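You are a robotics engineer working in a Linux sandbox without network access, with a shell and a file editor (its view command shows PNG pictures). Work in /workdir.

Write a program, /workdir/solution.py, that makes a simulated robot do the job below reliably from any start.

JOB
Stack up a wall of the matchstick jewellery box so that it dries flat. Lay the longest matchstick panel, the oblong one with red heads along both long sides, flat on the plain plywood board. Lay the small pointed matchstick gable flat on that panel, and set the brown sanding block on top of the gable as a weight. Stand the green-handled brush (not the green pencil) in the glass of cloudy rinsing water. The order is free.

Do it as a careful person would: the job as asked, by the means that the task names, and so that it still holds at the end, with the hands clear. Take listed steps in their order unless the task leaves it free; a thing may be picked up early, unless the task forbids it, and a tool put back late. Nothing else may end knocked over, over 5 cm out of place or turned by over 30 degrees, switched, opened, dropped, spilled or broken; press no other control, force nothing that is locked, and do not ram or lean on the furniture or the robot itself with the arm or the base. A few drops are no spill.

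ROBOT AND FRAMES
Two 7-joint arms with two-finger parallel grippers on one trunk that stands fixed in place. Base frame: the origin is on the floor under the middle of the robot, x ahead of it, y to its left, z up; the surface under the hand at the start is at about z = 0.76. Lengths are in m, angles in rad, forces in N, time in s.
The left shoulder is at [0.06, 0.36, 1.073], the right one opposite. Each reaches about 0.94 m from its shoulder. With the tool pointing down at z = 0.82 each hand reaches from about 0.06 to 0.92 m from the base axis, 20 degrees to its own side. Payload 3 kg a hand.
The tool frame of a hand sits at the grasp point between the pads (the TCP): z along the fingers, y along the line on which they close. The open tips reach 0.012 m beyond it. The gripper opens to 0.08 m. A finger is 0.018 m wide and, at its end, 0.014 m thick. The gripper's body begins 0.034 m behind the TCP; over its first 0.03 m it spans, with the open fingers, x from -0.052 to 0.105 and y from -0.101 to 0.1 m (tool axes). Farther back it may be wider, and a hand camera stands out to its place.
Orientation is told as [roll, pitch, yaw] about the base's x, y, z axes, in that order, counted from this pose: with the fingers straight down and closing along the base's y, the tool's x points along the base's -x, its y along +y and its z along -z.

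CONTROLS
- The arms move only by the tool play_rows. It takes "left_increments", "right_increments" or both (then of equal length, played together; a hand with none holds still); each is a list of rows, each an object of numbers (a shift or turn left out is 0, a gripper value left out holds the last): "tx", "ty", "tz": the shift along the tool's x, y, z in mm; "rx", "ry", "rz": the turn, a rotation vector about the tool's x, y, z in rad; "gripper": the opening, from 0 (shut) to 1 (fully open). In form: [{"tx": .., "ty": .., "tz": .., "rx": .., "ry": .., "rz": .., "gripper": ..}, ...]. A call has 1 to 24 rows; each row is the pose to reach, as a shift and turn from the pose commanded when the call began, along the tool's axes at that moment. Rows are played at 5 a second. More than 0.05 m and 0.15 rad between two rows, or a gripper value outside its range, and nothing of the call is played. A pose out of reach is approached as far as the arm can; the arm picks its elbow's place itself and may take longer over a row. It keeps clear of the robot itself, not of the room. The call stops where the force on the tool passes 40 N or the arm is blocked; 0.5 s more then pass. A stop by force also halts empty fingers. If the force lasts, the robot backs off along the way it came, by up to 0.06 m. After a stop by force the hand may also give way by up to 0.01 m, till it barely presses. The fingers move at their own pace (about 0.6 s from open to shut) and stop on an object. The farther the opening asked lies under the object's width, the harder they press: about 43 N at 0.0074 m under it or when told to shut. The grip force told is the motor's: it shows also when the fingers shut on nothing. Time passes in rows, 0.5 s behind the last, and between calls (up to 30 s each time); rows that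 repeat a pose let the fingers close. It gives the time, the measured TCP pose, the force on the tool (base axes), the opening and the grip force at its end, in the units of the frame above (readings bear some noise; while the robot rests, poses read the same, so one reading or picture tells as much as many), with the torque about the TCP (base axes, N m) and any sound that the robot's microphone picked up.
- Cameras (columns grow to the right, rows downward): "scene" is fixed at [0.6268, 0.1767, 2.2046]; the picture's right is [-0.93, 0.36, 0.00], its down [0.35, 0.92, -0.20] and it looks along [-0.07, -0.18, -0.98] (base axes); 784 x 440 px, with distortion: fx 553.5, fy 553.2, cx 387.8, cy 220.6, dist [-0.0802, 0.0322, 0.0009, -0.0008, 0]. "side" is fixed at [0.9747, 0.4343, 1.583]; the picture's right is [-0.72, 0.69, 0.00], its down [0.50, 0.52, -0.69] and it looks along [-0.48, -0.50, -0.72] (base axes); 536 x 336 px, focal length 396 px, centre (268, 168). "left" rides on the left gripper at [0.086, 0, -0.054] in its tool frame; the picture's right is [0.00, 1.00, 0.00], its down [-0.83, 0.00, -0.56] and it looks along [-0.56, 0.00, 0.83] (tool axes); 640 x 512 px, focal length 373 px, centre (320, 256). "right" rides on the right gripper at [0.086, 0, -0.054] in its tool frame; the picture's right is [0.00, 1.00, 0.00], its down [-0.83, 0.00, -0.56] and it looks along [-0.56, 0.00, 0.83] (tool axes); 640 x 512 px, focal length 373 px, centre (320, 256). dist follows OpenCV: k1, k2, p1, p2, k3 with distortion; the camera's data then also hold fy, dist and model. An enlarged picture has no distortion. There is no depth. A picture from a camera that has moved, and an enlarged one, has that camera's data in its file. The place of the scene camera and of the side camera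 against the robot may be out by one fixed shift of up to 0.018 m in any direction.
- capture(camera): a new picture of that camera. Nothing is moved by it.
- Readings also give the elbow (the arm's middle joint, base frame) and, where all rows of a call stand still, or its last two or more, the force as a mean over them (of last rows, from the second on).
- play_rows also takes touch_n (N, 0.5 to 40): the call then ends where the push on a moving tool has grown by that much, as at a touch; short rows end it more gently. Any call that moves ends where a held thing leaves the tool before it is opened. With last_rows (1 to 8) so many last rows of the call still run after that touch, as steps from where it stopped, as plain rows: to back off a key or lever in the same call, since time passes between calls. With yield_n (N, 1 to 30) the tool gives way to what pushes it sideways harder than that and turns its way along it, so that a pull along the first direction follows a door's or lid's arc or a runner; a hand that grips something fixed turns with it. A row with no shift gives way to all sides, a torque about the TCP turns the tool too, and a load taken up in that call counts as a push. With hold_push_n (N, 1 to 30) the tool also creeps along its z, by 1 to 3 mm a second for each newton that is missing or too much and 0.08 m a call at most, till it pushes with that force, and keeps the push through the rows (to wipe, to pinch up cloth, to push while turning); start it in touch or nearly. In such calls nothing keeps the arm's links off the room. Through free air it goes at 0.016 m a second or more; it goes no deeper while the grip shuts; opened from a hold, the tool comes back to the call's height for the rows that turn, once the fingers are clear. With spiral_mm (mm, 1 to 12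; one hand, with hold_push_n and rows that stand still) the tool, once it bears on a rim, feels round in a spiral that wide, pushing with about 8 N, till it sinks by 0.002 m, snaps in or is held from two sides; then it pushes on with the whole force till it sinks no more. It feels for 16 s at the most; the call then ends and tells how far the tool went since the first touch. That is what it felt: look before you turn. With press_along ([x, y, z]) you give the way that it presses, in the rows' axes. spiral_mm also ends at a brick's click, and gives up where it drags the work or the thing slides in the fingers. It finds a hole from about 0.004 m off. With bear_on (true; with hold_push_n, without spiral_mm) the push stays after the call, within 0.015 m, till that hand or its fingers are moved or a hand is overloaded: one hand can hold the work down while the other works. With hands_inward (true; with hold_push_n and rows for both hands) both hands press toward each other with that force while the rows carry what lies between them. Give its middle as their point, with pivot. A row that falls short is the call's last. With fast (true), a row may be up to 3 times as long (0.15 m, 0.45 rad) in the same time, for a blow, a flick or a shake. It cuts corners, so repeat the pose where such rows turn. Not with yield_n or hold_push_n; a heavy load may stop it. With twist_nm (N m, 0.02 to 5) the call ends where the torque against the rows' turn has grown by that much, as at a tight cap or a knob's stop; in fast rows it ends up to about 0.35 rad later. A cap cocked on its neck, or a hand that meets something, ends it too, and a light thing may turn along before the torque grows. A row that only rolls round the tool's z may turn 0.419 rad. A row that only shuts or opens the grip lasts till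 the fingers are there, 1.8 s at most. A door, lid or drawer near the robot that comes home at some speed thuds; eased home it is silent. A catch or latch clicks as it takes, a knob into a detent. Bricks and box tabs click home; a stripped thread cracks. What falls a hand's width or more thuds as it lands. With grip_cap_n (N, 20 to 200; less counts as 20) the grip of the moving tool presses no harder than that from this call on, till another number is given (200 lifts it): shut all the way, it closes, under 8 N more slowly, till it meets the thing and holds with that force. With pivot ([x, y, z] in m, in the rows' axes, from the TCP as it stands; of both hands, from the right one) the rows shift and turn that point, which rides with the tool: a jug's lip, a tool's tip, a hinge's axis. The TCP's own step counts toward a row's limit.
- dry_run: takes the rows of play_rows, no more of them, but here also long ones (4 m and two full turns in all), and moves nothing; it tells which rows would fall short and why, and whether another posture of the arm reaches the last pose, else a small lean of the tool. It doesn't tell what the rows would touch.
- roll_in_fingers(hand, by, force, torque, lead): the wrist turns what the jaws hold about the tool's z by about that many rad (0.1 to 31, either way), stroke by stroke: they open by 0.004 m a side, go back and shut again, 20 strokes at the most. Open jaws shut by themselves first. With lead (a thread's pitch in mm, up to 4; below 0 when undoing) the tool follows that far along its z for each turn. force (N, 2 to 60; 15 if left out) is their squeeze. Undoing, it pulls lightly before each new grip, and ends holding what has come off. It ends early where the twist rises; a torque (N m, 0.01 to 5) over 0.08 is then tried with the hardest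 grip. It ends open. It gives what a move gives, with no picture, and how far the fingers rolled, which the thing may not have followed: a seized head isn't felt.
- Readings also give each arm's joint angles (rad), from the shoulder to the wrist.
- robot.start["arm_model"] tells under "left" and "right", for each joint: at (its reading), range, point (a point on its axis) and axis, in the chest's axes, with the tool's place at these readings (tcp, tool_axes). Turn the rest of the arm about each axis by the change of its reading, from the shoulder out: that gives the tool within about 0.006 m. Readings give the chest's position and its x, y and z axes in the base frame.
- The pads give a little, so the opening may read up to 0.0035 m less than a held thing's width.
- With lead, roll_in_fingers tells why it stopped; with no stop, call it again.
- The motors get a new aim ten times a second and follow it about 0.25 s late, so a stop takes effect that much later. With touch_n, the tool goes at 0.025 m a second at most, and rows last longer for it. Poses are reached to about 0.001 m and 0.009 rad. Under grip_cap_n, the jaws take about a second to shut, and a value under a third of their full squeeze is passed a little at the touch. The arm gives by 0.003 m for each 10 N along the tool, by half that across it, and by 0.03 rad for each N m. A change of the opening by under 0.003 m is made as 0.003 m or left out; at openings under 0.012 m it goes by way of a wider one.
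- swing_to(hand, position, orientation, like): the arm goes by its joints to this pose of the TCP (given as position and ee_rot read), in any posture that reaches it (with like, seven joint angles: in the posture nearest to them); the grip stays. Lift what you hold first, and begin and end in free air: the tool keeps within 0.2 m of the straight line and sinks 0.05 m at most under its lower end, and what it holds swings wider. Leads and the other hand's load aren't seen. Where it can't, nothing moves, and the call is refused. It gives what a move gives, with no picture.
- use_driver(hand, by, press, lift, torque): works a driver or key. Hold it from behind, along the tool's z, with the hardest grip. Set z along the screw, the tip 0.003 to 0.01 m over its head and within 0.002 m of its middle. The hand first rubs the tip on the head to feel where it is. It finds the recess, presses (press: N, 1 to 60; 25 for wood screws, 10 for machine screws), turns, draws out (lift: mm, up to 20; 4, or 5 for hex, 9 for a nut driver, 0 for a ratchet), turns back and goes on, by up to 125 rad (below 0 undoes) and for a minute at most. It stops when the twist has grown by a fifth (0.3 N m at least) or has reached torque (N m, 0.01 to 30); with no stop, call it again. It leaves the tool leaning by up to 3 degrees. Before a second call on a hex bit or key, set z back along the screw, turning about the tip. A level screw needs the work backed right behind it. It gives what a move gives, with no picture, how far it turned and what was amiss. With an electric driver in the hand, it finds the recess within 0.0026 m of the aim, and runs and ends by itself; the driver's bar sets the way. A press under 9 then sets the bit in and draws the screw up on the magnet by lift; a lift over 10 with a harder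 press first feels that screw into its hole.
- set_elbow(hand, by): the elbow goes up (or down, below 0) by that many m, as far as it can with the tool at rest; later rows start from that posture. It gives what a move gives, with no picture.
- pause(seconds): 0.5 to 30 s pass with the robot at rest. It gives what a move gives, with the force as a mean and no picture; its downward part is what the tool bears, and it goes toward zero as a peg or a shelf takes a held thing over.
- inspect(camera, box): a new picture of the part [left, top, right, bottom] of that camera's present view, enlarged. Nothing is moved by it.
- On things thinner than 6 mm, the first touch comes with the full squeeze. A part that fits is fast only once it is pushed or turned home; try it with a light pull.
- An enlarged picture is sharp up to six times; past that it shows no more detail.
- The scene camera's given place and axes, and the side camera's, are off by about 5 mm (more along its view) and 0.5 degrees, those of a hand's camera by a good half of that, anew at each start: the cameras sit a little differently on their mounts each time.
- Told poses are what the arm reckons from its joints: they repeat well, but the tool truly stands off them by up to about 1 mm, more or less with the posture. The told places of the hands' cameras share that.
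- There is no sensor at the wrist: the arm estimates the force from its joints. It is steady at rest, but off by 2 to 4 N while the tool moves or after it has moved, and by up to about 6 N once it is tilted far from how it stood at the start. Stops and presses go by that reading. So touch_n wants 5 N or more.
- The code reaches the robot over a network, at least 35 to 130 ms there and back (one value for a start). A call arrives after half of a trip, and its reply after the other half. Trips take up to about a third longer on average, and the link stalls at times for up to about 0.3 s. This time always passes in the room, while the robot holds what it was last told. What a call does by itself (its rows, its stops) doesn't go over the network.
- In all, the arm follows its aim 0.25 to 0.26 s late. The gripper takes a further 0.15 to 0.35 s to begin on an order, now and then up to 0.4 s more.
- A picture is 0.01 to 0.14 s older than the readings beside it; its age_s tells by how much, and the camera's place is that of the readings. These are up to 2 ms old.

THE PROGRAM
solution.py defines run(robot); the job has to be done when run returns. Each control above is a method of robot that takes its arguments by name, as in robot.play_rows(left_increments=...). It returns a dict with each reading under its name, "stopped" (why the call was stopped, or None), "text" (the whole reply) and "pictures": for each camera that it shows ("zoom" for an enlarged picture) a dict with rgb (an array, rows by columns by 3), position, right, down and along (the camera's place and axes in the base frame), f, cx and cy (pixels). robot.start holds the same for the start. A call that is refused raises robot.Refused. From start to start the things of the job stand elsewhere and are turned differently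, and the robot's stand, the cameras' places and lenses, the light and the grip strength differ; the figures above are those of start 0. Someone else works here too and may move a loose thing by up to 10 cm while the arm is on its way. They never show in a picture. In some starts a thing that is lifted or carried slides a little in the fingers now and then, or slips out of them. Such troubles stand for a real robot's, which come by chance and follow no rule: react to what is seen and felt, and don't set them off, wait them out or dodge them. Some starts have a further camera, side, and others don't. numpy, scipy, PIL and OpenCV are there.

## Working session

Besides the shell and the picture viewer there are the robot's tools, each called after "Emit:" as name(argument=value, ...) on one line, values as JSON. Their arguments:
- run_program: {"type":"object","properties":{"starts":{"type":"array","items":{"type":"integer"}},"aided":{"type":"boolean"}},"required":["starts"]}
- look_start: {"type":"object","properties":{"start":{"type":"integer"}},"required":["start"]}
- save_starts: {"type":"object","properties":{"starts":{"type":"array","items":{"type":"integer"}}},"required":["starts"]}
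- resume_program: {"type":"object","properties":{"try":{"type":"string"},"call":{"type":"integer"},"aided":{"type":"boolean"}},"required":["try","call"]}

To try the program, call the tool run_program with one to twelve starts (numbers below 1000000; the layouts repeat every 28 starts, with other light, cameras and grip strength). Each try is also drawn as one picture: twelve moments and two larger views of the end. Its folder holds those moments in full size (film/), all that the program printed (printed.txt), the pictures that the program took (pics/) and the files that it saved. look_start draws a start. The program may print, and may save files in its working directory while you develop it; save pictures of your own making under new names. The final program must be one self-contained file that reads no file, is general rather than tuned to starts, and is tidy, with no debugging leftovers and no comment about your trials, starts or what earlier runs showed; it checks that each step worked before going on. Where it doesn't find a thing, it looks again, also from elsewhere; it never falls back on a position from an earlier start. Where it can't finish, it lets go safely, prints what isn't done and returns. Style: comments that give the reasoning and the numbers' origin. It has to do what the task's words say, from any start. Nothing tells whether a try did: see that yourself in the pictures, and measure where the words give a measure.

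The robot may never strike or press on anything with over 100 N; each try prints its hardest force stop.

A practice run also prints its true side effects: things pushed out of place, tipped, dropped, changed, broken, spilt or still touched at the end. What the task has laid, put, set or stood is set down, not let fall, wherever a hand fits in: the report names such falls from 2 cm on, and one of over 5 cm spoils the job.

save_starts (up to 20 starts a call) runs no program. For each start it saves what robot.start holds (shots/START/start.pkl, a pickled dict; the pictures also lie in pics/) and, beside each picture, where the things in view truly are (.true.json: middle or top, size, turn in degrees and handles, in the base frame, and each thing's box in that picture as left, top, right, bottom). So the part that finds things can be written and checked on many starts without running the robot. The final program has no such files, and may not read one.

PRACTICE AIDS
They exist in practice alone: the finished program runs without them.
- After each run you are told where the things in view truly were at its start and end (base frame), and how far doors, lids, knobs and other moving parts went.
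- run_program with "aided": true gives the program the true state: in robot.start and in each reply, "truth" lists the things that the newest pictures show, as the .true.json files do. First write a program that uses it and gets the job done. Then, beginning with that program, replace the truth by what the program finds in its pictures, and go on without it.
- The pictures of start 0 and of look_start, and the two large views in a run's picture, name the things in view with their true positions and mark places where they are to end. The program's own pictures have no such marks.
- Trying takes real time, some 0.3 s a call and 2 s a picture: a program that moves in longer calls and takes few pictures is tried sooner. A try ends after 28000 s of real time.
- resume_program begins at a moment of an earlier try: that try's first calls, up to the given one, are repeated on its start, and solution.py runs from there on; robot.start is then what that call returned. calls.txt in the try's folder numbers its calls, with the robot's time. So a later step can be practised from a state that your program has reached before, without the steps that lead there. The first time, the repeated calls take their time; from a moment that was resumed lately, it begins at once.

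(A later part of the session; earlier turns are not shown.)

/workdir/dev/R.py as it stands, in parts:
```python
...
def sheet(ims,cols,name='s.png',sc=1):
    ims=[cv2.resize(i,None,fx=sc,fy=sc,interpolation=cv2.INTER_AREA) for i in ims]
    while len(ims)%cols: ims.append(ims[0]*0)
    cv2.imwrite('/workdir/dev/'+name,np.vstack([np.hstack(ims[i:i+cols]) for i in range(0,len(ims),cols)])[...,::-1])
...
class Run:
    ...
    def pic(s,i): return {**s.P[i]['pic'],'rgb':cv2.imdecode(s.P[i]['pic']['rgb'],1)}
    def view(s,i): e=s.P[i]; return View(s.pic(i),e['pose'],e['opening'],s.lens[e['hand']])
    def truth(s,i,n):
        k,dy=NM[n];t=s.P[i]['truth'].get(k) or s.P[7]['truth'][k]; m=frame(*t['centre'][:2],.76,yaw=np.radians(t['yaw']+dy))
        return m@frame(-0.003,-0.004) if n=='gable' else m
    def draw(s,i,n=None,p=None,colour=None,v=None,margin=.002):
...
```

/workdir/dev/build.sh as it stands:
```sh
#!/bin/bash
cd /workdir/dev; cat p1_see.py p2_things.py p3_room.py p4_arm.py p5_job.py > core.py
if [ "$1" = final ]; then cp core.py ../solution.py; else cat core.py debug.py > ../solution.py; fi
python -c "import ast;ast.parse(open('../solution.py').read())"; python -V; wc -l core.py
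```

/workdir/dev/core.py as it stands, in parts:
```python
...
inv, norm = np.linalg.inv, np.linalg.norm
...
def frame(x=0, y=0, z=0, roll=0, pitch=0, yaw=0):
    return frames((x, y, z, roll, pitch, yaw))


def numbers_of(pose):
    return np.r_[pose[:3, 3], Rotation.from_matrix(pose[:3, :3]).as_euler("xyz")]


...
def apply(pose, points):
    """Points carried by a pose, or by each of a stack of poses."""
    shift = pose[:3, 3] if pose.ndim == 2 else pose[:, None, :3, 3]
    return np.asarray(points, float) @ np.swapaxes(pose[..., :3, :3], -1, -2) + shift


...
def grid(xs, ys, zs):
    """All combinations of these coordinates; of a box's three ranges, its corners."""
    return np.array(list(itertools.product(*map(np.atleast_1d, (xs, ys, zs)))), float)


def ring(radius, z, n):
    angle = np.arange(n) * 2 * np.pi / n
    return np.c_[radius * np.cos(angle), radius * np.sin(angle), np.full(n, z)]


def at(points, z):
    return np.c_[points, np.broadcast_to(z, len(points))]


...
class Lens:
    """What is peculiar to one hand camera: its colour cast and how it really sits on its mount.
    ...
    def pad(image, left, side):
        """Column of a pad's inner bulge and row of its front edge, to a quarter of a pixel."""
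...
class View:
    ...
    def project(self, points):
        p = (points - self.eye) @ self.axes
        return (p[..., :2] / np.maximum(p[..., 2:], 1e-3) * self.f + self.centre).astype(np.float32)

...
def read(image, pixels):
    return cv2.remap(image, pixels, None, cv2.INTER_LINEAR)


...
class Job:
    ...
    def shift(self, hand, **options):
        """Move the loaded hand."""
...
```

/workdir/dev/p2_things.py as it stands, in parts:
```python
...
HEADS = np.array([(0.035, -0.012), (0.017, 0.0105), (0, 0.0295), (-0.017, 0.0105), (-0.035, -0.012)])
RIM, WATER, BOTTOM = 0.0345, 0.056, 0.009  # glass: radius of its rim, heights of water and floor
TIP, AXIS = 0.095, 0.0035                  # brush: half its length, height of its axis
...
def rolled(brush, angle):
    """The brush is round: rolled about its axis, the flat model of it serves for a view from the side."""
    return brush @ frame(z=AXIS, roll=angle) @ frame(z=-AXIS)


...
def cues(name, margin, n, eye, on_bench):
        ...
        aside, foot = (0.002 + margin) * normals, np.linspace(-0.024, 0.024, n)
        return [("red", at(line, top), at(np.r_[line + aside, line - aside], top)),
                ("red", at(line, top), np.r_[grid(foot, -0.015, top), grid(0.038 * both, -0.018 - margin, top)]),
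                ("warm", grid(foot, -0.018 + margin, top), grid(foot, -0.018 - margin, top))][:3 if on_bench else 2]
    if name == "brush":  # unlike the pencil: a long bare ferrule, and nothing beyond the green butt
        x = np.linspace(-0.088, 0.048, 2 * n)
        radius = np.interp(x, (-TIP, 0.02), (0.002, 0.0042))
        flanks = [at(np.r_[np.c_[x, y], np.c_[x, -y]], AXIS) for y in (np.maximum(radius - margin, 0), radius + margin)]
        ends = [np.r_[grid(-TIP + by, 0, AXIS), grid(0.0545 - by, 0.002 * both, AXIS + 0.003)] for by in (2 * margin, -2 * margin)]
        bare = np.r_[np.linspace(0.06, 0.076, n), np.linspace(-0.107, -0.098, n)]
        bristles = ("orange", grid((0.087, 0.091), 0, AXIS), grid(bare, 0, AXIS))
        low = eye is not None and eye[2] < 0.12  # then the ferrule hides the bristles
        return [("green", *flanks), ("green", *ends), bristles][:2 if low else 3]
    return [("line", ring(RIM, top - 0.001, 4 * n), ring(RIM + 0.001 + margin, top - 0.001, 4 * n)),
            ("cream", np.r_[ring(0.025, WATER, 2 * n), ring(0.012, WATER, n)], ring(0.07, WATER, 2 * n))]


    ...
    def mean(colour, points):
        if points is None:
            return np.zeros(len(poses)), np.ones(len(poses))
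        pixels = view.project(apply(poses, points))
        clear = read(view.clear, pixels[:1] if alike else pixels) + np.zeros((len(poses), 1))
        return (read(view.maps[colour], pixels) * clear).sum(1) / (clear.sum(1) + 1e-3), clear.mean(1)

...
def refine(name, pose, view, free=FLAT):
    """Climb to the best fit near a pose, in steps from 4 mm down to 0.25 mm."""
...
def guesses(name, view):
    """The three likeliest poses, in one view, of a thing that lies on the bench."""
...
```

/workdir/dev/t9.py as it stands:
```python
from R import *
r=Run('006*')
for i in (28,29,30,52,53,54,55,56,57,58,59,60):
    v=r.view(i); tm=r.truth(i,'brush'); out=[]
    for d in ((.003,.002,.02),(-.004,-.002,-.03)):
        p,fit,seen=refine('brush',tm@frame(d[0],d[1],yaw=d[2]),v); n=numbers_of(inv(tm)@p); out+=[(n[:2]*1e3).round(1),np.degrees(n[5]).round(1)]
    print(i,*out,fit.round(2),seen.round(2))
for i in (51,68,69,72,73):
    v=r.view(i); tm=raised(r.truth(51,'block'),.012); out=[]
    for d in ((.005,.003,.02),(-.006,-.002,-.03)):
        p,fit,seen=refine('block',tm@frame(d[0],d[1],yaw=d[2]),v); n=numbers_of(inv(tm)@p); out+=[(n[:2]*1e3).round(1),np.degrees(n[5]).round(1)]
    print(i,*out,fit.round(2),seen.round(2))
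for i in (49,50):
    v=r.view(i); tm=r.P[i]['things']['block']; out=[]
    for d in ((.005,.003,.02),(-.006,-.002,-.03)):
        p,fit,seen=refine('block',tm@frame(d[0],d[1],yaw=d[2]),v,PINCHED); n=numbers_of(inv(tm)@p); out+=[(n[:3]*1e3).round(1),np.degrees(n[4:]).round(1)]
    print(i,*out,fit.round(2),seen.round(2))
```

```bash
cd /workdir/runs; for s in 1 5; do echo == $s; awk '/SURVEY/{n++} n==2' 009_start$s/dbg.txt | grep "find\|undone" | cut -c1-170 | head -16; done; echo; for s in 2 3 4 6; do echo == $s;  grep -B3 "TROUBLE" 009_start$s/dbg.txt | grep -v "^--\|HELD\|route" | cut -c1-170 | head -40; done
```

```text
== 1
 300.1   find board None true [0.514, -0.132, 0.762] yaw 97 tilt 0
 300.1   find panel None true [0.513, -0.131, 0.767] yaw -83 tilt 0
 300.1   find gable [0.4935 -0.0915 0.7690 | 0.0 0.0 143.7] true [0.514, -0.133, 0.771] yaw 38 tilt 0
 300.1   find block [0.5159 -0.1387 0.7690 | 0.0 0.0 40.1] true [0.514, -0.138, 0.787] yaw 38 tilt 0
 300.1   find glass [0.3875 -0.1090 0.7600 | 0.0 0.0 0.0] true [0.387, -0.11, 0.803] yaw 101 tilt 0
 300.1   find brush None true [0.359, -0.11, 0.846] yaw 1 tilt 54
 300.1   find_standing [0.3579 -0.1097 0.8438 | 0.0 54.0 0.0] true [0.359, -0.11, 0.846] yaw 1 tilt 54
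 300.1   undone ['gable', 'block'] clutter 121972 [array([-0.003,  0.002, -0.004]), array([-0.   , -0.   ,  0.001])]
== 5
 284.8   find board None true [0.401, 0.057, 0.762] yaw 110 tilt 0
 284.8   find panel None true [0.403, 0.056, 0.767] yaw 111 tilt 0
 284.8   find gable None true [0.404, 0.053, 0.771] yaw -39 tilt 0
 284.8   find block [0.3984 0.0525 0.7720 | 0.0 0.0 144.0] true [0.399, 0.052, 0.787] yaw 142 tilt 0
 284.8   find glass None true [0.394, -0.194, 0.803] yaw -23 tilt 0
 284.8   find brush None true [0.366, -0.195, 0.846] yaw 1 tilt 54
 284.8   find_standing None true [0.366, -0.195, 0.846] yaw 1 tilt 54
 329.8   find board None true [0.401, 0.057, 0.762] yaw 110 tilt 0
 329.8   find panel None true [0.403, 0.056, 0.767] yaw 111 tilt 0
 329.8   find gable [0.4024 0.1002 0.7690 | 0.0 0.0 -117.6] true [0.404, 0.053, 0.771] yaw -39 tilt 0
 329.8   find block [0.3995 0.0523 0.7690 | 0.0 0.0 142.7] true [0.399, 0.052, 0.787] yaw 142 tilt 0
 329.8   find glass [0.3945 -0.1940 0.7600 | 0.0 0.0 0.0] true [0.394, -0.194, 0.803] yaw -23 tilt 0
 329.8   find brush None true [0.366, -0.195, 0.846] yaw 1 tilt 54
 329.8   find_standing [0.3649 -0.1942 0.8438 | 0.0 54.0 0.0] true [0.366, -0.195, 0.846] yaw 1 tilt 54
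 329.8   undone ['gable', 'block'] clutter 79882 [array([0.001, 0.002, 0.003]), array([-0.002, -0.   ,  0.001])]

== 2
 234.0   picture 31 left [0.5775 -0.0506 1.0732 | 0.2 -39.4 -90.3]
 234.0   glass from the side [-4.  0. -4.] [0.108 0.859] [1. 1.]
 234.0 TROUBLE the glass is no longer where it was
== 3
  73.5   check panel True [0.7668 0.1274 0.7600 | 0.0 0.0 46.4] d [-1.  -1.   0.   0.   0.   0.4] [0.99 0.82 1.   0.98] [1. 1. 1. 1.] true [0.765, 0.13, 0.763] yaw -134 t
  77.4   play left [0.7811 0.1414 0.7778 | -0.2 0.0 -134.0] op 0.0800 0.1 [0.9, 1.7, 1.0] {'touch_n': 5} stopped in row 10 (l
  78.6   play left [0.7814 0.1414 0.7778 | -0.2 0.0 -134.0] op 0.0800 0.1 [0.9, 1.9, 1.4] {'touch_n': 5} stopped in row 3 (le
  78.6 TROUBLE a finger has come down on something beside the panel
 256.2   grip [-0.0662 -0.0003 0.0092 | -0.0 -0.3 0.1] true [0.426, -0.2, 0.906] yaw 1 tilt 61 [0.4227 -0.2008 0.9095 | 0.6 61.5 0.5]
 259.6   play right [0.4146 -0.2021 0.9193 | 0.9 61.7 0.9] op 0.0042 25.1 [-0.9, -1.6, -1.0] {'touch_n': 6} stopped in row 5 (ri
 259.6 TROUBLE the right arm was stopped: stopped in row 5 (right hand): the force on the tool changed by as much as was asked; the commanded pose now lies on the row's l
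== 4
 236.8   grip [-0.0543 -0.0003 0.0100 | 0.3 -0.2 -0.1] true [0.407, -0.505, 0.902] yaw 0 tilt 61 [0.4015 -0.5043 0.9080 | 0.5 61.6 0.5]
 240.0   play right [0.3983 -0.5053 0.9114 | 0.1 61.6 -0.5] op 0.0043 41.6 [-1.9, 0.9, 1.6] {'touch_n': 6} stopped in row 5 (ri
 240.0 TROUBLE the right arm was stopped: stopped in row 5 (right hand): the force on the tool changed by as much as was asked; the commanded pose now lies on the row's l
 310.4   picture 40 left [0.4460 -0.0508 1.0715 | -0.1 -38.5 -89.9]
 310.4   glass from the side [-1.   0.  -0.5] [0.223 0.801] [1. 1.]
 310.4 TROUBLE the glass is no longer where it was
 423.1   picture 56 left [0.4486 -0.0512 1.0722 | -0.1 -38.9 -90.1]
 423.1   glass from the side [-1.  0.  0.] [0.235 0.789] [0.962 1.   ]
 423.1 TROUBLE the glass is no longer where it was
 537.4   picture 72 left [0.4480 -0.0516 1.0701 | 0.1 -38.3 -89.9]
 537.4   glass from the side [-5.  0.  0.] [0.21  0.814] [0.97 1.  ]
 537.4 TROUBLE the glass is no longer where it was
 650.1   picture 88 left [0.4472 -0.0511 1.0721 | 0.1 -38.7 -90.3]
 650.1   glass from the side [-4.    0.   -0.25] [0.249 0.797] [0.969 1.   ]
 650.1 TROUBLE the glass is no longer where it was
 807.3   picture 110 left [0.4481 -0.0504 1.0714 | 0.1 -38.5 -89.9]
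 807.3   glass from the side [-1.25  0.   -0.5 ] [0.21  0.796] [0.97 1.  ]
 807.3 TROUBLE the glass is no longer where it was
 965.8   picture 132 left [0.4472 -0.0513 1.0711 | 0.1 -38.7 -90.2]
 965.8   glass from the side [-4.    0.   -0.25] [0.242 0.819] [0.971 1.   ]
 965.8 TROUBLE the glass is no longer where it was
1084.8   grip [-0.0539 -0.0005 0.0093 | -0.2 8.6 0.1] true [0.407, -0.505, 0.903] yaw 0 tilt 62 [0.4043 -0.5048 0.9074 | 0.2 62.0 0.3]
1088.2   play right [0.4017 -0.5056 0.9094 | 0.3 70.6 0.1] op 0.0043 42.1 [-2.5, 2.2, 2.1] {'touch_n': 6} stopped in row 5 (ri
1088.2 TROUBLE the right arm was stopped: stopped in row 5 (right hand): the force on the tool changed by as much as was asked; the commanded pose now lies on the row's l
1154.5   play right [0.5836 -0.3236 0.8979 | 0.1 5.6 0.6] op 0.0000 29.6 [-0.7, 1.6, 0.2] {} stopped in row 8 (right hand): the held thing left the tool; the commanded po
1154.5 TROUBLE the right arm was stopped: stopped in row 8 (right hand): the held thing left the tool; the commanded pose is now the measured one
1247.0   picture 169 left [0.4496 -0.0506 1.0714 | -0.4 -38.6 -90.0]
1247.0   glass from the side [-4.25  0.   -0.25] [0.228 0.805] [0.972 1.   ]
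1247.0 TROUBLE the glass is no longer where it was
1358.5   picture 185 left [0.4476 -0.0512 1.0718 | -0.2 -38.5 -90.2]
1358.5   glass from the side [-0.75  0.   -0.25] [0.225 0.818] [0.969 1.   ]
1358.5 TROUBLE the glass is no longer where it was
== 6
 100.8   grip [-0.0563 -0.0001 0.0102 | 0.0 0.2 -0.2] true [0.552, -0.424, 0.905] yaw 0 tilt 62 [0.5483 -0.4241 0.9079 | -0.1 61.9 -0.0]
 104.2   play right [0.5447 -0.4243 0.9109 | -0.5 62.2 -0.4] op 0.0046 20.0 [-0.6, 0.8, -0.7] {'touch_n': 6} stopped in row 5 (ri
 104.2 TROUBLE the right arm was stopped: stopped in row 5 (right hand): the force on the tool changed by as much as was asked; the commanded pose now lies on the row's l
```

```bash
cd /workdir/dev; cat > t11.py <<'EOF'
from R import *
def crop(im,v,p,h):
    u=v.project(p).astype(int); return cv2.resize(cv2.copyMakeBorder(im,200,200,200,200,0)[u[1]+200-h:u[1]+200+h,u[0]+200-h:u[0]+200+h],(400,400),interpolation=cv2.INTER_CUBIC)
g=lambda m:np.dstack([(np.clip(m,0,1)*255).astype(np.uint8)]*3)
cols=[]
for s in (1,2,4,6):
    r=Run(f'009_start{s}')
    i=[k for k,e in enumerate(r.P) if abs(abs(np.degrees(numbers_of(e['pose'])[5]))-90)<35 and e['pose'][2,3]>1.03][0]
    v=r.view(i); p=r.truth(i,'glass'); c=p[:3,3]+(0,0,.06)
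    im=r.pic(i)['rgb'].copy(); ims=[crop(x,v,c,70) for x in (im,g(v.maps['line']),g(v.maps['cream']))]
    u0=v.project(c).astype(int)-70
    for pts in (ring(RIM,.084,24),ring(.031,WATER,24),ring(.031,0,24)):
        for u in v.project(apply(p,pts)):
            for k in (1,2): cv2.circle(ims[k],tuple(((u-u0+.5)*400/140).astype(int).tolist()),2,(255,0,255),-1)
    cols.append(np.vstack(ims)); print(s,i)
cv2.imwrite('s.png',np.hstack(cols)[...,::-1])
EOF
python t11.py
```

```text
1 31
2 31
4 31
6 13
```

View /workdir/dev/s.png

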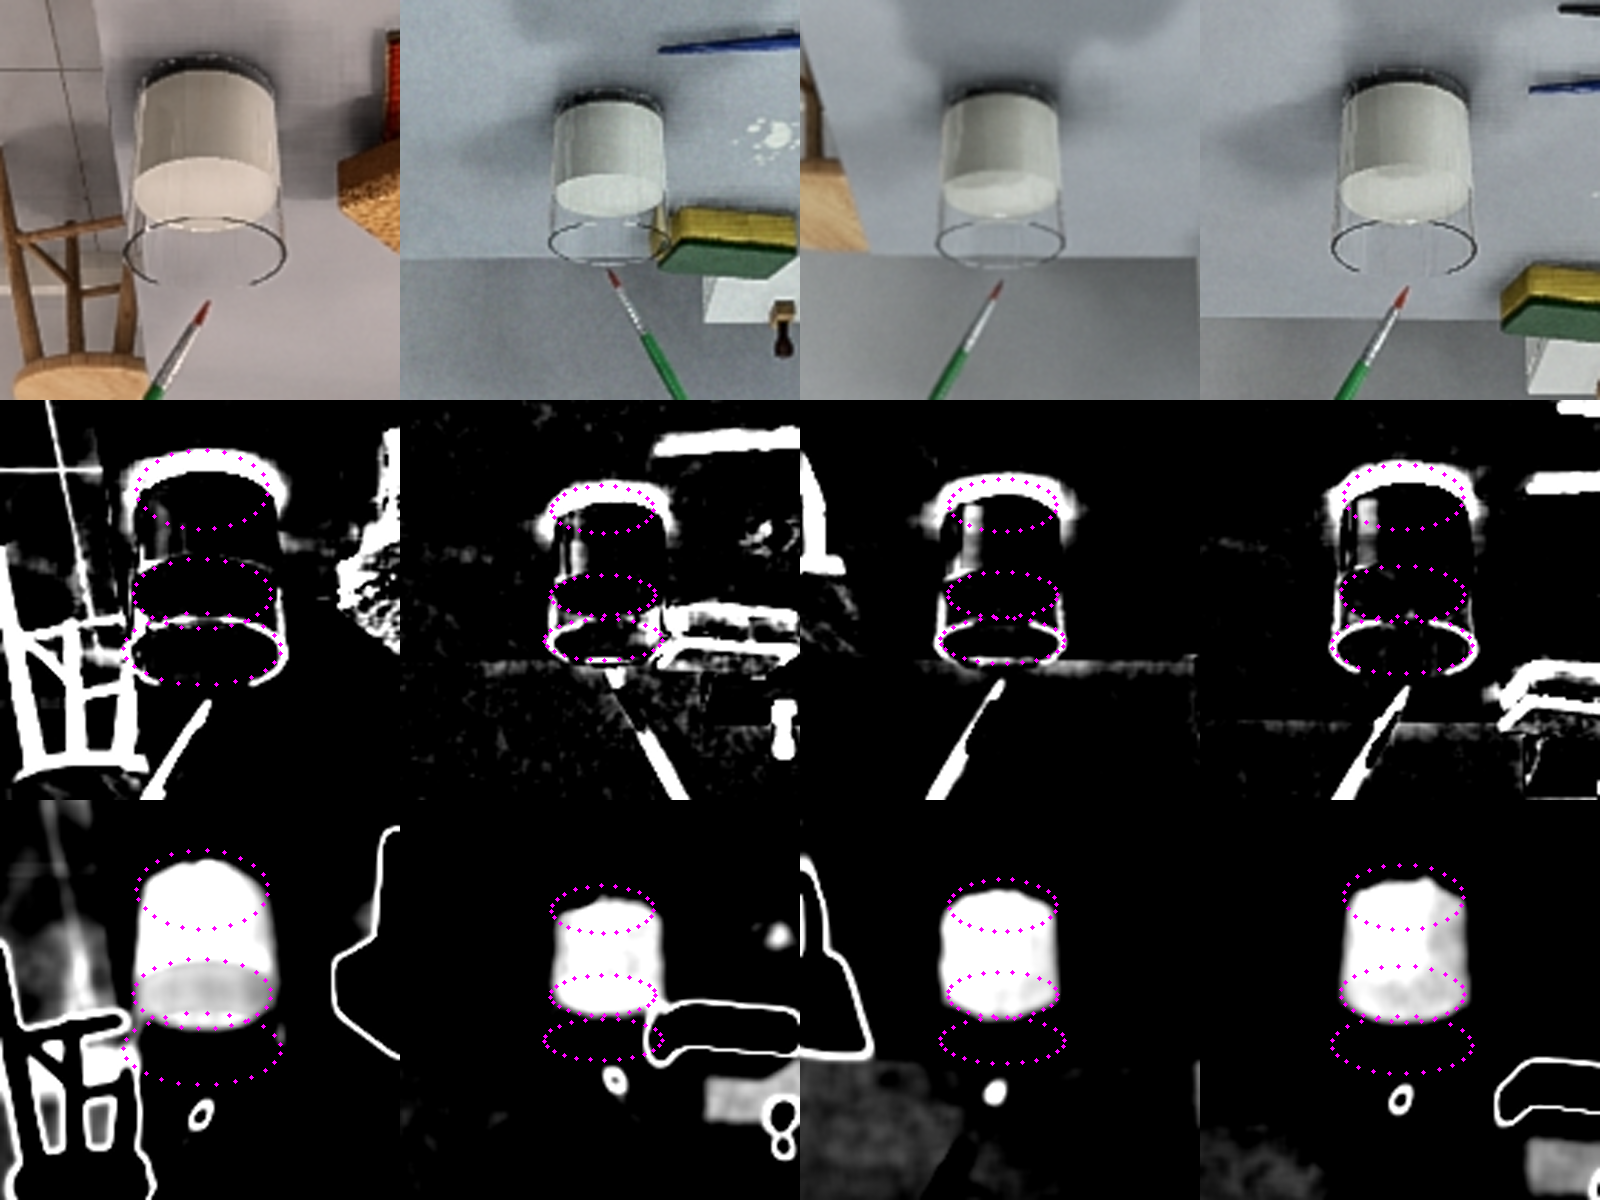

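```bash
cd /workdir/dev; python - <<'EOF'
def sub(f,a,b):
    s=open(f).read(); assert s.count(a)==1,(f,a,s.count(a)); open(f,'w').write(s.replace(a,b))
sub('p2_things.py','''    return [("line", ring(RIM, top - 0.001, 4 * n), ring(RIM + 0.001 + margin, top - 0.001, 4 * n)),
            ("cream", np.r_[ring(0.025, WATER, 2 * n), ring(0.012, WATER, n)], ring(0.07, WATER, 2 * n))]''',
'''    rim, out = ring(RIM, top - 0.001, 4 * n), ring(1, 0, 4 * n)
    if eye is None:
        return [("line", rim, rim + (0.001 + margin) * out), ("cream", ring(0.022, WATER, 2 * n), ring(0.07, WATER, 2 * n))]
    # The water's outline is its surface on the far side of the glass, and its floor on the near side.
    near = out @ eye > BORE
    water = at(BORE * out[:, :2], np.where(near, BOTTOM + 0.002, WATER))
    out[:, 2] = np.where(near, -1, 1) * norm(eye[:2]) / norm(eye)
    return [("cream", water - (0.001 + margin) * out, water + (0.001 + margin) * out),
            ("cream", ring(0.015, WATER, n), None), ("line", rim, rim + (0.001 + margin) * out)]''')
sub('p2_things.py','''RIM, WATER, BOTTOM = 0.0345, 0.056, 0.009  # glass: radius of its rim, heights of water and floor''','''RIM, BORE = 0.0345, 0.0325                 # glass: radius of its rim and of the water
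WATER, BOTTOM = 0.056, 0.009               # glass: heights of the water and of its floor''')
EOF
./build.sh; cat >> R.py <<'EOF'
def watch(r): return [k for k,e in enumerate(r.P) if abs(abs(np.degrees(numbers_of(e['pose'])[5]))-90)<35 and e['pose'][2,3]>1.03]
def surveys(r):
    "lists of picture indices, one per survey"
    out=[]
    for k,e in enumerate(r.P):
        n=numbers_of(e['pose'])
        if e['hand']=='right' and norm(n[:3]-(.45,-.56,1.15))<.01: out.append(list(range(k,k+8)))
    return out
EOF
cat > t12.py <<'EOF'
from R import *
for s in ['006_start0']+[f'009_start{s}' for s in range(1,7)]:
    r=Run(s); S=surveys(r); print(s)
    for idx in (S[0],S[1]):
        T=[];F=[]
        for i in idx:
            v=r.view(i); tm=r.truth(idx[-1],'glass')
            for c in guesses('glass',v):
                p,fit,seen=refine('glass',c,v,(0,1)); q=np.maximum(fit,0).prod()*seen.mean()**2; e=(p-tm)[:2,3]*1e3
                (T if norm(e)<12 else F).append((round(q,2),i,fit.round(2),(e if norm(e)<12 else p[:2,3]).round(2)))
        print('   T',*sorted(T,key=lambda f:-f[0])[:2],'F',*sorted(F,key=lambda f:-f[0])[:1])
    for i in watch(r)[:1]+[k for k,e in enumerate(r.P) if abs(e['pose'][2,3]-.98)<.004 and norm(e['pose'][:2,3]-r.truth(k,'glass')[:2,3])<.03][:1]:
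        v=r.view(i); tm=r.truth(i,'glass'); w=i in watch(r)
        p,fit,seen=refine('glass',tm@frame(.004),v,(0,2) if w else (0,1)) if not w else refine('glass',frame(*tm[:3,3])@frame(.004),v,(0,2))
        print('   side' if w else '   close',((p-tm)[:3,3]*1e3).round(1),fit.round(2),seen.round(2))
EOF
python t12.py
```

```text
Python 3.13.15
1073 core.py
006_start0
   T (0.56, 0, array([0.79, 1.  , 0.89]), array([ 0.75, -1.5 ])) (0.5, 3, array([0.74, 1.  , 0.68]), array([-0.5, -1.5])) F
   T (0.56, 31, array([0.8 , 1.  , 0.86]), array([ 0.5, -1.5])) (0.49, 34, array([0.75, 1.  , 0.66]), array([ 0., -1.])) F
   side [1.5 0.  2. ] [0.93 0.95 0.58] [1. 1. 1.]
   close [ 0.2 -0.7  0. ] [0.91 1.   0.85] [1. 1. 1.]
009_start1
   T (0.71, 7, array([0.83, 1.  , 0.86]), array([1.25, 0.75])) (0.56, 3, array([0.88, 1.  , 0.64]), array([0.5, 1. ])) F
   T (0.61, 39, array([0.82, 0.87, 0.85]), array([0.5, 1. ])) (0.57, 43, array([0.77, 0.91, 0.82]), array([1.5 , 0.75])) F
   side [1.2 0.  2.2] [0.8  0.85 0.54] [1. 1. 1.]
   close [1.2 0.2 0. ] [0.94 1.   0.82] [1. 1. 1.]
009_start2
   T (0.54, 0, array([0.63, 1.  , 0.85]), array([ 1.25, -1.  ])) (0.53, 1, array([0.66, 1.  , 0.8 ]), array([ 1.25, -1.  ])) F
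   T (0.53, 35, array([0.63, 1.  , 0.84]), array([ 1.5 , -0.75])) (0.52, 36, array([0.66, 1.  , 0.78]), array([ 1.5, -1. ])) F
   side [2.2 0.  0.8] [0.87 1.   0.18] [1. 1. 1.]
   close [ 2.2 -0.7  0. ] [0.91 1.   0.89] [1. 1. 1.]
009_start3
   T (0.48, 3, array([0.85, 1.  , 0.57]), array([ 1.25, -1.  ])) (0.43, 7, array([0.92, 1.  , 0.89]), array([0.25, 1.75])) F (0.03, 1, array([0.09, 0.69, 0.46]), array([ 1.03, -0.57]))
   T (0.55, 50, array([0.76, 0.91, 0.79]), array([ 1.  , -0.75])) F (0.02, 54, array([0.17, 1.  , 0.11]), array([ 0.47, -0.17]))
   side [ 2.7  0.  -1.5] [0.89 0.97 0.62] [1. 1. 1.]
   close [ 1.  -0.7  0. ] [0.98 1.   0.85] [1. 1. 1.]
009_start4
   T (0.5, 0, array([0.97, 1.  , 0.52]), array([1.25, 0.5 ])) F
   T (0.56, 44, array([0.96, 1.  , 0.58]), array([1.  , 0.75])) F
   side [-2.2  0.   0. ] [0.98 0.98 0.36] [1. 1. 1.]
   close [1.3 0.  0. ] [0.92 1.   0.84] [1. 1. 1.]
009_start5
   T (0.57, 3, array([0.94, 1.  , 0.61]), array([0.25, 0.  ])) (0.36, 7, array([0.86, 0.99, 0.89]), array([0.25, 1.  ])) F
   T (0.61, 39, array([0.87, 0.87, 0.8 ]), array([0.25, 0.25])) F
   side [0.  0.  0.5] [0.87 0.84 0.54] [1. 1. 1.]
   close [ 1.2 -0.3  0. ] [0.94 1.   0.85] [1. 1. 1.]
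009_start6
   T (0.72, 1, array([1.  , 1.  , 0.72]), array([0.75, 0.25])) (0.68, 3, array([0.88, 1.  , 0.94]), array([ 1. , -0.5])) F (0.08, 0, array([0.36, 0.98, 0.32]), array([ 0.54, -0.77]))
   T (0.73, 46, array([0.94, 0.87, 0.89]), array([1.5 , 0.25])) (0.36, 45, array([0.76, 0.87, 0.74]), array([2.25, 0.5 ])) F (0.07, 45, array([0.41, 0.92, 0.28]), array([ 0.54, -0.77]))
   side [1.  0.  1.5] [0.91 0.9  0.6 ] [1. 1. 1.]
   close [1.  0.1 0. ] [0.93 1.   0.87] [1. 1. 1.]
```

```bash
cd /workdir/dev; cat > t13.py <<'EOF'
from R import *
for s in ['006_start0']+[f'009_start{s}' for s in range(1,7)]:
    r=Run(s); W=watch(r)[:3]; out=[]
    for k,i in enumerate(W):
        v=r.view(i); g=frame(*r.P[i]['things']['glass'][:3,3])
        if k==0: p,fit,seen=refine('glass',g,v,(0,2)); err=(p-g)[:3,3]
        v.eye=v.eye-err
        t=r.P[i]['truth']['glue brush']; tm=frame(*t['centre'],0,np.radians(t['tilt']),np.radians(t['yaw']))@frame(z=-AXIS)
        if t['tilt']<50: continue
        side=np.sign(apply(inv(tm),v.eye)[1]); f=rolled(tm,-side*np.pi/2)
        p,fit,seen=refine('brush',f,v); n=numbers_of(inv(f)@p)
        x=np.arange(-.11,.11,.0005); px=v.project(apply(p,grid(x,0,AXIS)))[None]
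        gr=read(v.maps['green'],px)[0]>.5; o=(read(v.maps['orange'],px)[0]>.5)&(x>.06)
        print(s,i,(n[:2]*1e3).round(1),np.degrees(n[5]).round(1),fit.round(2),'green',((x[gr][[0,-1]]+n[0])*1e3).round(1),'orange',((x[o][[0,-1]]+n[0])*1e3).round(1) if o.any() else '')
EOF
python t13.py
```

```text
006_start0 61 [-5.5 -1.7] 0.5 [0.35 0.62 0.31] green [ 1. 50.] orange [85.5 89. ]
006_start0 62 [-5.3 -1.7] 0.5 [0.34 0.59 0.18] green [-1.3 50.2] orange 
006_start0 63 [-4.8 -2.7] 0.5 [0.45 0.61 0.24] green [-12.8  50.7] orange 
009_start1 31 [-2.  -0.5] -0.0 [0.72 0.53 0.92] green [-46.5  51. ] orange [84.5 91.5]
009_start1 32 [-2.  -0.5] -0.2 [0.73 0.59 0.95] green [-74.5  51. ] orange [84.5 93. ]
009_start1 33 [-3.8 -0.7] -0.2 [0.67 0.67 0.53] green [-44.8  51.2] orange [84.7 88.7]
009_start2 31 [-7.3 -3. ] -0.5 [0.81 0.87 0.49] green [-94.8  47.2] orange [81.7 87.2]
009_start2 47 [-4.5 -3. ] -0.5 [0.81 0.94 0.78] green [-94.5  48. ] orange [82.5 88.5]
009_start2 48 [-5.5 -3. ] -0.0 [0.81 0.92 0.81] green [-95.  48.] orange [81.5 89. ]
009_start3 33 [-2.7 -1.3] 0.6 [0.63 0.61 0.78] green [-58.2  49.8] orange [84.3 90.8]
009_start3 34 [-3.  -1.2] 0.0 [0.68 0.63 0.78] green [-56.5  50. ] orange [84. 90.]
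009_start3 35 [-5.3 -1.8] 0.5 [0.62 0.67 0.49] green [-39.3  50.7] orange [84.2 89.2]
009_start4 31 [-6.  -3.8] 0.6 [0.5  0.62 0.12] green [-32.5  49. ] orange 
009_start4 32 [-4.8 -3.5] 0.2 [0.5  0.61 0.13] green [-41.3  49.7] orange 
009_start4 33 [-6.3 -3. ] 0.5 [0.58 0.63 0.02] green [-42.8  49.2] orange 
009_start5 31 [-2.8 -1.8] 0.5 [0.52 0.63 0.58] green [-34.8  51.2] orange [85.7 91.2]
009_start5 32 [-3.8 -2. ] 0.3 [0.51 0.55 0.49] green [-31.8  50.7] orange [85.7 90.7]
009_start5 33 [-4.3 -2.3] 0.2 [0.53 0.63 0.48] green [-30.8  51.2] orange [85.7 90.7]
009_start6 13 [-2.5 -1. ] 0.5 [0.72 0.79 0.8 ] green [-85.  51.] orange [84.5 91.5]
009_start6 14 [-4.  -1.2] -0.2 [0.72 0.78 0.63] green [-88.  50.] orange [84. 91.]
009_start6 15 [-4.5 -1.3] -0.0 [0.78 0.86 0.16] green [-92.   51.5] orange 
```

```bash
cd /workdir/dev; sed -i 's/grid(0.0545 - by, 0.002 \* both, AXIS + 0.003)/grid(0.051 - by, 0.0015 * both, 0.008)/' p2_things.py; ./build.sh; python t9.py | head -12 | cut -c1-40 | paste - - -; python t13.py | cut -c1-40 | paste - - -;  grep -v "not reached\|find \|route" ../runs/009_start3/dbg.txt | cut -c1-200 | sed -n 12,34p
```

```text
Python 3.13.15
1073 core.py
28 [-0.9 -0.1] -0.5 [-0.8 -0.1] -0.5 [1.	29 [-1.1 -0.1] -0.5 [-1.1 -0.2] -0.5 [1.	30 [-0.9  0.1] -0.5 [-0.9  0.1] -0.5 [1.
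52 [-0.1 -0.6] -0.7 [-0.  -0.4] -0.5 [0.	53 [-1.2  0.2] -0.5 [-1.1  0.1] -0.5 [1.	54 [-1.   0.2] -0.4 [-1.1  0.3] -0.5 [1.
55 [-0.9 -0.2] -0.5 [-0.9 -0.2] -0.5 [1.	56 [-0.6 -0.1] -0.7 [-0.4 -0.1] -0.7 [1.	57 [-0.9 -0.1] -0.5 [-0.9 -0.2] -0.5 [1.
58 [-0.6  0.2] -0.5 [-0.6  0.1] -0.5 [1.	59 [-0.5 -0.1] -0.5 [-0.4 -0.1] -0.5 [1.	60 [-0.7 -0.1] -0.5 [-0.7 -0.1] -0.5 [0.
006_start0 61 [-2.7 -2. ] 0.6 [0.34 0.65	006_start0 62 [-2.  -1.7] 0.5 [0.36 0.62	006_start0 63 [-1.8 -2.6] 0.5 [0.46 0.67
009_start1 31 [-1.8 -0.7] -0.0 [0.67 0.6	009_start1 32 [-1.3 -0.7] -0.2 [0.69 0.6	009_start1 33 [-1.8 -1. ] -0.0 [0.65 0.7
009_start2 31 [-4. -3.] -0.3 [0.8  0.95 	009_start2 47 [-3.5 -3. ] -0.3 [0.8  0.9	009_start2 48 [-3.5 -3.2] -0.2 [0.8  0.9
009_start3 33 [-2.  -1.2] 0.5 [0.64 0.65	009_start3 34 [-2.5 -1.5] 0.2 [0.62 0.67	009_start3 35 [-2.3 -1.5] 0.6 [0.64 0.67
009_start4 31 [-2.8 -3.7] 0.9 [0.52 0.66	009_start4 32 [-2.  -3.3] -0.2 [0.56 0.6	009_start4 33 [-3.5 -3. ] 0.6 [0.6  0.64
009_start5 31 [-1.  -1.8] 0.5 [0.56 0.62	009_start5 32 [-1.2 -2. ] 0.3 [0.54 0.64	009_start5 33 [-0.8 -2.5] 0.2 [0.52 0.66
009_start6 13 [-1.2 -1. ] 0.5 [0.72 0.79	009_start6 14 [-1.8 -1.3] 0.0 [0.68 0.78	009_start6 15 [-0.8 -1. ] 0.0 [0.83 0.95
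  54.5   picture 9 right [0.4853 -0.2018 0.9786 | -0.2 17.4 0.0]
  54.5   check glass True [0.4660 -0.2015 0.7600 | 0.0 0.0 0.0] d [-0.3  0.3  0.   0.   0.   0. ] [0.87 1.  ] [1. 1.] true [0.465, -0.201, 0.803] yaw -123 tilt 0
  58.3   undone ['panel', 'gable', 'block', 'brush'] clutter 88811 [array([ 0.003,  0.003, -0.002]), array([-0.001,  0.   , -0.003])]
  58.3 PLAN panel 0.13 left grip [0.0200 0.0000 0.0125 | 0.0 0.0 180.0] goal [0.4633 -0.0499 0.7640 | 0.0 0.0 85.6]
  68.6   picture 10 left [0.7787 0.1426 0.8930 | 0.1 -0.3 -133.2]
  68.6   check panel True [0.7668 0.1288 0.7600 | 0.0 0.0 46.0] d [ 1.5 -1.   0.   0.   0.  -0.6] [1. 1. 1. 1.] [1. 1. 1. 1.] true [0.765, 0.13, 0.763] yaw -134 tilt 0
  73.5   picture 11 left [0.7807 0.1436 0.7916 | -0.1 0.0 -134.0]
  73.5   check panel True [0.7668 0.1274 0.7600 | 0.0 0.0 46.4] d [-1.  -1.   0.   0.   0.   0.4] [0.99 0.82 1.   0.98] [1. 1. 1. 1.] true [0.765, 0.13, 0.763] yaw -134 tilt 0
  77.4   play left [0.7811 0.1414 0.7778 | -0.2 0.0 -134.0] op 0.0800 0.1 [0.9, 1.7, 1.0] {'touch_n': 5} stopped in row 10 (l
  78.6   play left [0.7814 0.1414 0.7778 | -0.2 0.0 -134.0] op 0.0800 0.1 [0.9, 1.9, 1.4] {'touch_n': 5} stopped in row 3 (le
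  78.6 TROUBLE a finger has come down on something beside the panel
  80.6   play left [0.7814 0.1414 0.7779 | -0.2 0.0 -134.0] op 0.0800 0.0 [0.9, 2.0, 1.3] {} None
  80.6 PLAN panel 0.20 left grip [-0.0200 0.0000 0.0125 | 0.0 0.0 0.0] goal [0.4633 -0.0499 0.7640 | 0.0 0.0 -94.4]
  94.1   picture 12 left [0.7533 0.1126 0.8926 | 0.0 0.0 46.1]
  94.1   check panel True [0.7648 0.1289 0.7600 | 0.0 0.0 45.2] d [-0.3  2.5  0.   0.   0.  -1.2] [1.   1.   0.99 1.  ] [1. 1. 1. 1.] true [0.766, 0.13, 0.763] yaw -134 tilt 0
  99.0   picture 13 left [0.7507 0.1152 0.7916 | 0.0 0.0 45.6]
  99.0   check panel True [0.7646 0.1294 0.7600 | 0.0 0.0 46.0] d [0.2 0.5 0.  0.  0.  0.8] [1.   0.66 0.96 0.99] [1. 1. 1. 1.] true [0.766, 0.13, 0.763] yaw -134 tilt 0
 103.1   play left [0.7509 0.1142 0.7727 | 0.0 0.0 45.6] op 0.0800 0.0 [0.2, 0.8, 2.6] {'touch_n': 5} stopped in row 12 (l
 106.2   play left [0.7509 0.1142 0.7727 | 0.0 0.0 45.6] op 0.0742 19.4 [0.0, 0.9, 2.8] {'grip_cap_n': 20} None
 106.2   picture 14 left [0.7509 0.1142 0.7727 | 0.0 0.0 45.6]
 106.2   check panel True [0.7641 0.1303 0.7600 | 0.0 0.0 46.0] d [0.3 1.  0.  0.  0.  0. ] [1. 1. 1. 1.] [0.84 0.5  1.   0.5 ] true [0.765, 0.13, 0.763] yaw -135 tilt 0
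 106.2   grip [-0.0207 -0.0017 0.0127 | 0.0 0.0 -0.4] HELD panel mid [ 21.   1. -10.] yaw -0 tilt 0 op 0.0742
 117.8   picture 15 left [0.4609 -0.0487 0.7980 | 0.1 0.1 -94.8]
```

```bash
cd /workdir/runs; for d in 006_start0 009_start{1..6}; do echo -n "$d: "; awk '/PLAN/{h=$5;n=$3} /grip \[.*\| .*\]( HELD|$)/ && !/PLAN/{print h,n,$4*1000,$9}' $d/dbg.txt | tr -d ']' | head -4 | tr '\n' ';'; grep -m1 undone $d/dbg.txt | sed 's/.*\[array/ array/'; done
cd ../dev; cat > t14.py <<'EOF'
from R import *
r=Run('009_start3')
ims=[r.draw(11,'panel',margin=.001),r.draw(14,'panel',margin=.001)]
sheet(ims,2,sc=1.25)
EOF
python t14.py
```

```text
006_start0: left panel -1.3 1.1;right gable 7.2 -179.2;right block 0 0.0;right brush 0.1 -0.1; array([0.001, 0.002, 0.002]), array([ 0.002,  0.   , -0.004])]
009_start1: right panel 0.2 -179.9;right gable 7.7 -0.4;left block 0.7 180.0;right brush 0 -0.1; array([-0.003,  0.002, -0.004]), array([-0.   , -0.   ,  0.001])]
009_start2: left panel 1.5 -179.3;right gable 7.4 180.0;left block 1 179.3;right brush 0.1 179.6; array([ 0.002, -0.   ,  0.003]), array([-0.002,  0.001, -0.001])]
009_start3: left panel -1.7 -0.4;left gable 9.1 179.9;left block 1.6 -179.9;right brush -0.3 0.1; array([ 0.003,  0.003, -0.002]), array([-0.001,  0.   , -0.003])]
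009_start4: left panel -0.9 -0.4;right gable 7.3 -179.2;left block 1.2 179.7;right brush -0.3 -0.1; array([ 0.   , -0.002, -0.001]), array([-0.001, -0.   ,  0.003])]
009_start5: right panel -0.9 0.3;right gable 7.2 -179.9;left block 1.5 -180.0;right brush -0.4 -0.1; array([0.001, 0.002, 0.003]), array([-0.002, -0.   ,  0.001])]
009_start6: right brush -0.1 -0.2;right brush -0.1 -0.2;right brush -0.1 -0.2;right brush -0.1 -0.2; array([-0.001, -0.002,  0.   ]), array([-0.001, -0.003, -0.005])]
```

View /workdir/dev/s.png

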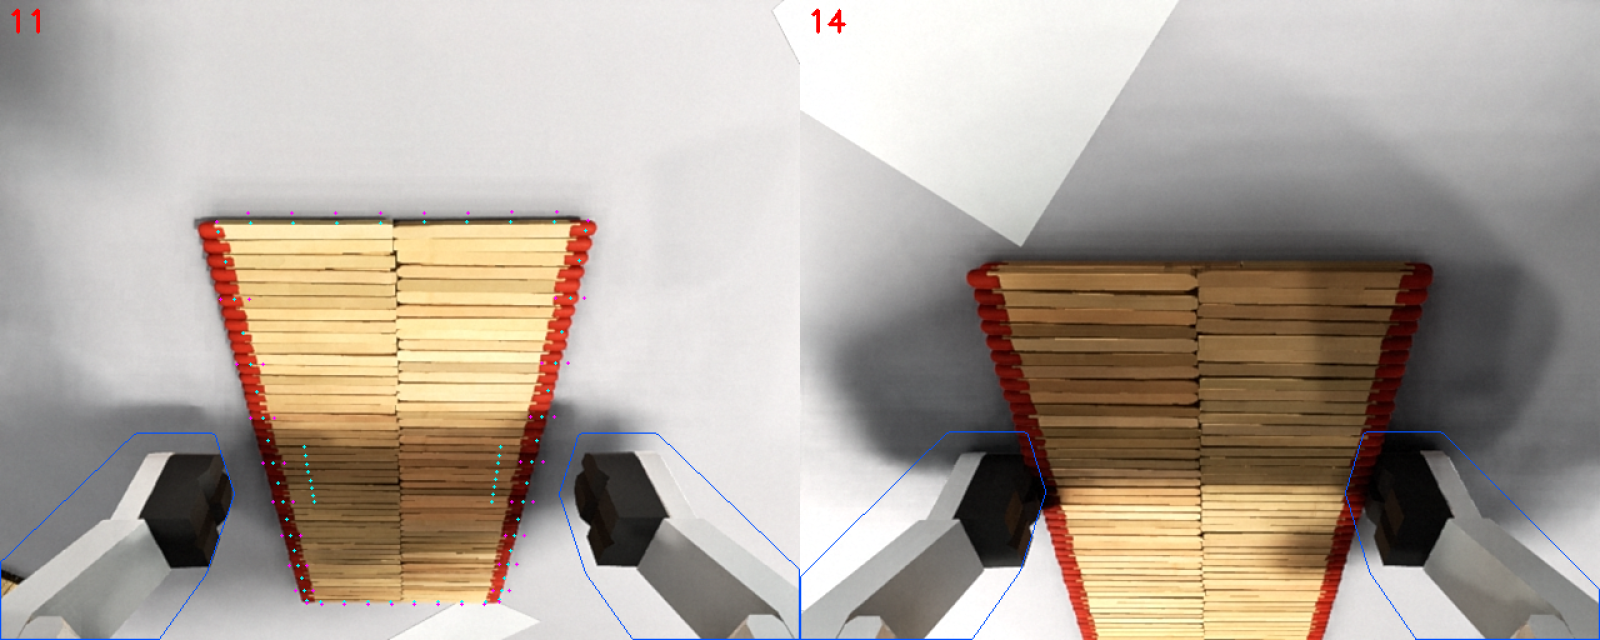

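```bash
cd /workdir/dev; cat > t14.py <<'EOF'
from R import *
ims=[]
for s,h in ((3,'left'),(5,'left'),(3,'right'),(2,'left')):
    r=Run(f'009_start{s}'); idx=[i for i,e in enumerate(r.P) if e['hand']==h][:4]
    br=np.max([r.pic(i)['rgb'].max(2) for i in idx],0)
    pads=[Lens.pad(br,l,sd) for l,sd in ((70,1),(410,-1))]; print(s,h,np.round(pads,2).ravel(),r.lens[h].shift.round(4),round(r.lens[h].roll,4))
    v=r.view(idx[0]); pose=r.P[idx[0]]['pose']
    print('   proj',v.project(apply(pose,[(0,.04,0),(0,-.04,0),(0,0,0)])).round(1).ravel(), r.P[idx[0]]['opening'], apply(inv(pose),r.P[idx[0]]['pic']['position']).round(4))
    row=[]
    for (u,vv),l in zip(pads,(70,410)):
        im=cv2.resize(np.dstack([br]*3)[315:445,l:l+160],None,fx=2.5,fy=2.5); cv2.line(im,(int((u-l)*2.5),0),(int((u-l)*2.5),400),(255,0,0),1); cv2.line(im,(0,int((vv-315)*2.5)),(400,int((vv-315)*2.5)),(255,0,0),1); ims.append(im)
sheet(ims,4)
EOF
python t14.py
```

```text
3 left [185.25 362.75 460.   362.5 ] [-0.001  0.    -0.003] -0.0007
   proj [472.4 412.9 162.1 412.7 317.3 412.8] 0.08 [-0.086  0.001  0.054]
5 left [185.5  368.5  470.5  367.75] [-0.002 -0.     0.001] -0.0022
   proj [485.5 420.1 162.2 421.2 323.8 420.7] 0.0801 [-0.086  0.001  0.054]
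3 right [172.75 354.25 450.25 354.  ] [ 0.003  0.003 -0.002] -0.0007
   proj [466.6 401.  152.6 400.8 309.7 400.9] 0.08 [-0.085 -0.     0.055]
2 left [187.   363.25 466.5  362.75] [-0.002  0.001 -0.001] -0.0014
   proj [481.4 414.6 164.7 414.6 322.9 414.6] 0.08 [-0.086  0.001  0.054]
```

View /workdir/dev/s.png

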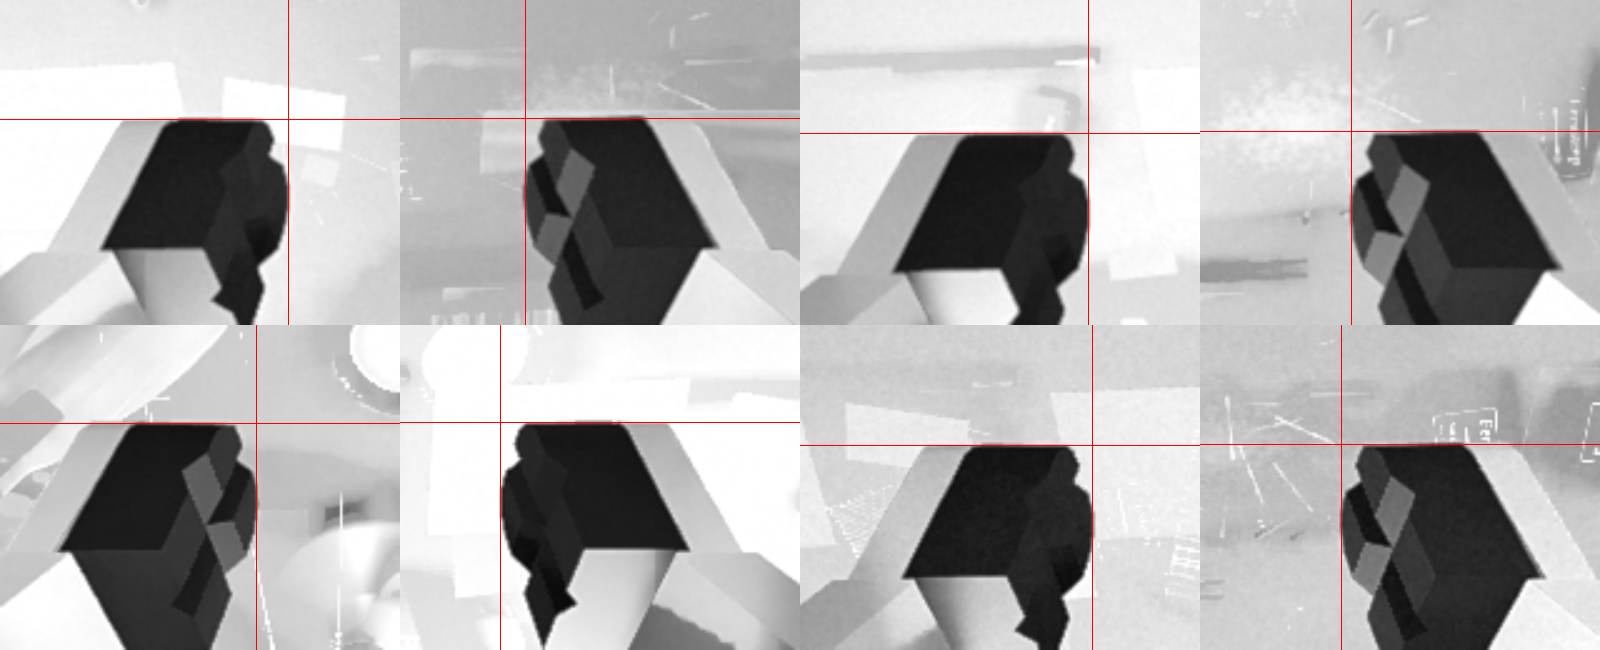

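```bash
cd /workdir/dev; cat > t14.py <<'EOF'
from R import *
for s in (1,2,3,4,5,6):
    r=Run(f'009_start{s}')
    for h in ('left','right'):
        E=np.array([np.r_[apply(inv(e['pose']),e['pic']['position'])*1e3, (e['pose'][:3,:3].T@np.stack([e['pic'][k] for k in ('right','along')],1)).T.ravel()] for e in r.P if e['hand']==h])
        print(s,h,E.mean(0)[:3].round(2),E.mean(0)[3:].round(4),'sd',E.std(0)[:3].round(2),E.std(0)[3:].max().round(4))
EOF
python t14.py
```

```text
1 left [-86.13   1.14  54.3 ] [-0.     1.    -0.     0.562  0.    -0.827] sd [0.21 0.15 0.17] 0.0006
1 right [-85.38  -0.06  54.59] [-0.     1.    -0.     0.562  0.    -0.827] sd [0.15 0.16 0.17] 0.0007
2 left [-86.13   1.1   54.31] [-0.001  1.    -0.     0.563  0.    -0.827] sd [0.14 0.19 0.21] 0.0014
2 right [-85.33  -0.07  54.55] [-0.001  1.    -0.001  0.563 -0.001 -0.827] sd [0.16 0.17 0.16] 0.0007
3 left [-86.15   1.17  54.32] [-0.003  1.     0.001  0.562  0.002 -0.827] sd [0.17 0.15 0.16] 0.0017
3 right [-85.38  -0.04  54.51] [-0.003  1.    -0.001  0.564  0.001 -0.826] sd [0.15 0.18 0.16] 0.0008
4 left [-86.17   1.15  54.28] [ 0.001  1.    -0.001  0.562 -0.001 -0.827] sd [0.17 0.3  0.18] 0.0019
4 right [-85.41  -0.08  54.53] [ 0.     1.    -0.001  0.562 -0.001 -0.827] sd [0.15 0.15 0.16] 0.0008
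5 left [-86.13   1.15  54.33] [ 0.001  1.     0.001  0.562  0.    -0.827] sd [0.2  0.17 0.17] 0.001
5 right [-85.36  -0.05  54.57] [ 0.001  1.     0.     0.563 -0.    -0.827] sd [0.17 0.2  0.17] 0.0011
6 left [-86.09   1.08  54.19] [ 0.     1.     0.001  0.562  0.    -0.827] sd [0.17 0.26 0.16] 0.0009
6 right [-85.32  -0.18  54.56] [-0.     1.     0.001  0.563  0.001 -0.827] sd [0.17 0.16 0.16] 0.0008
```

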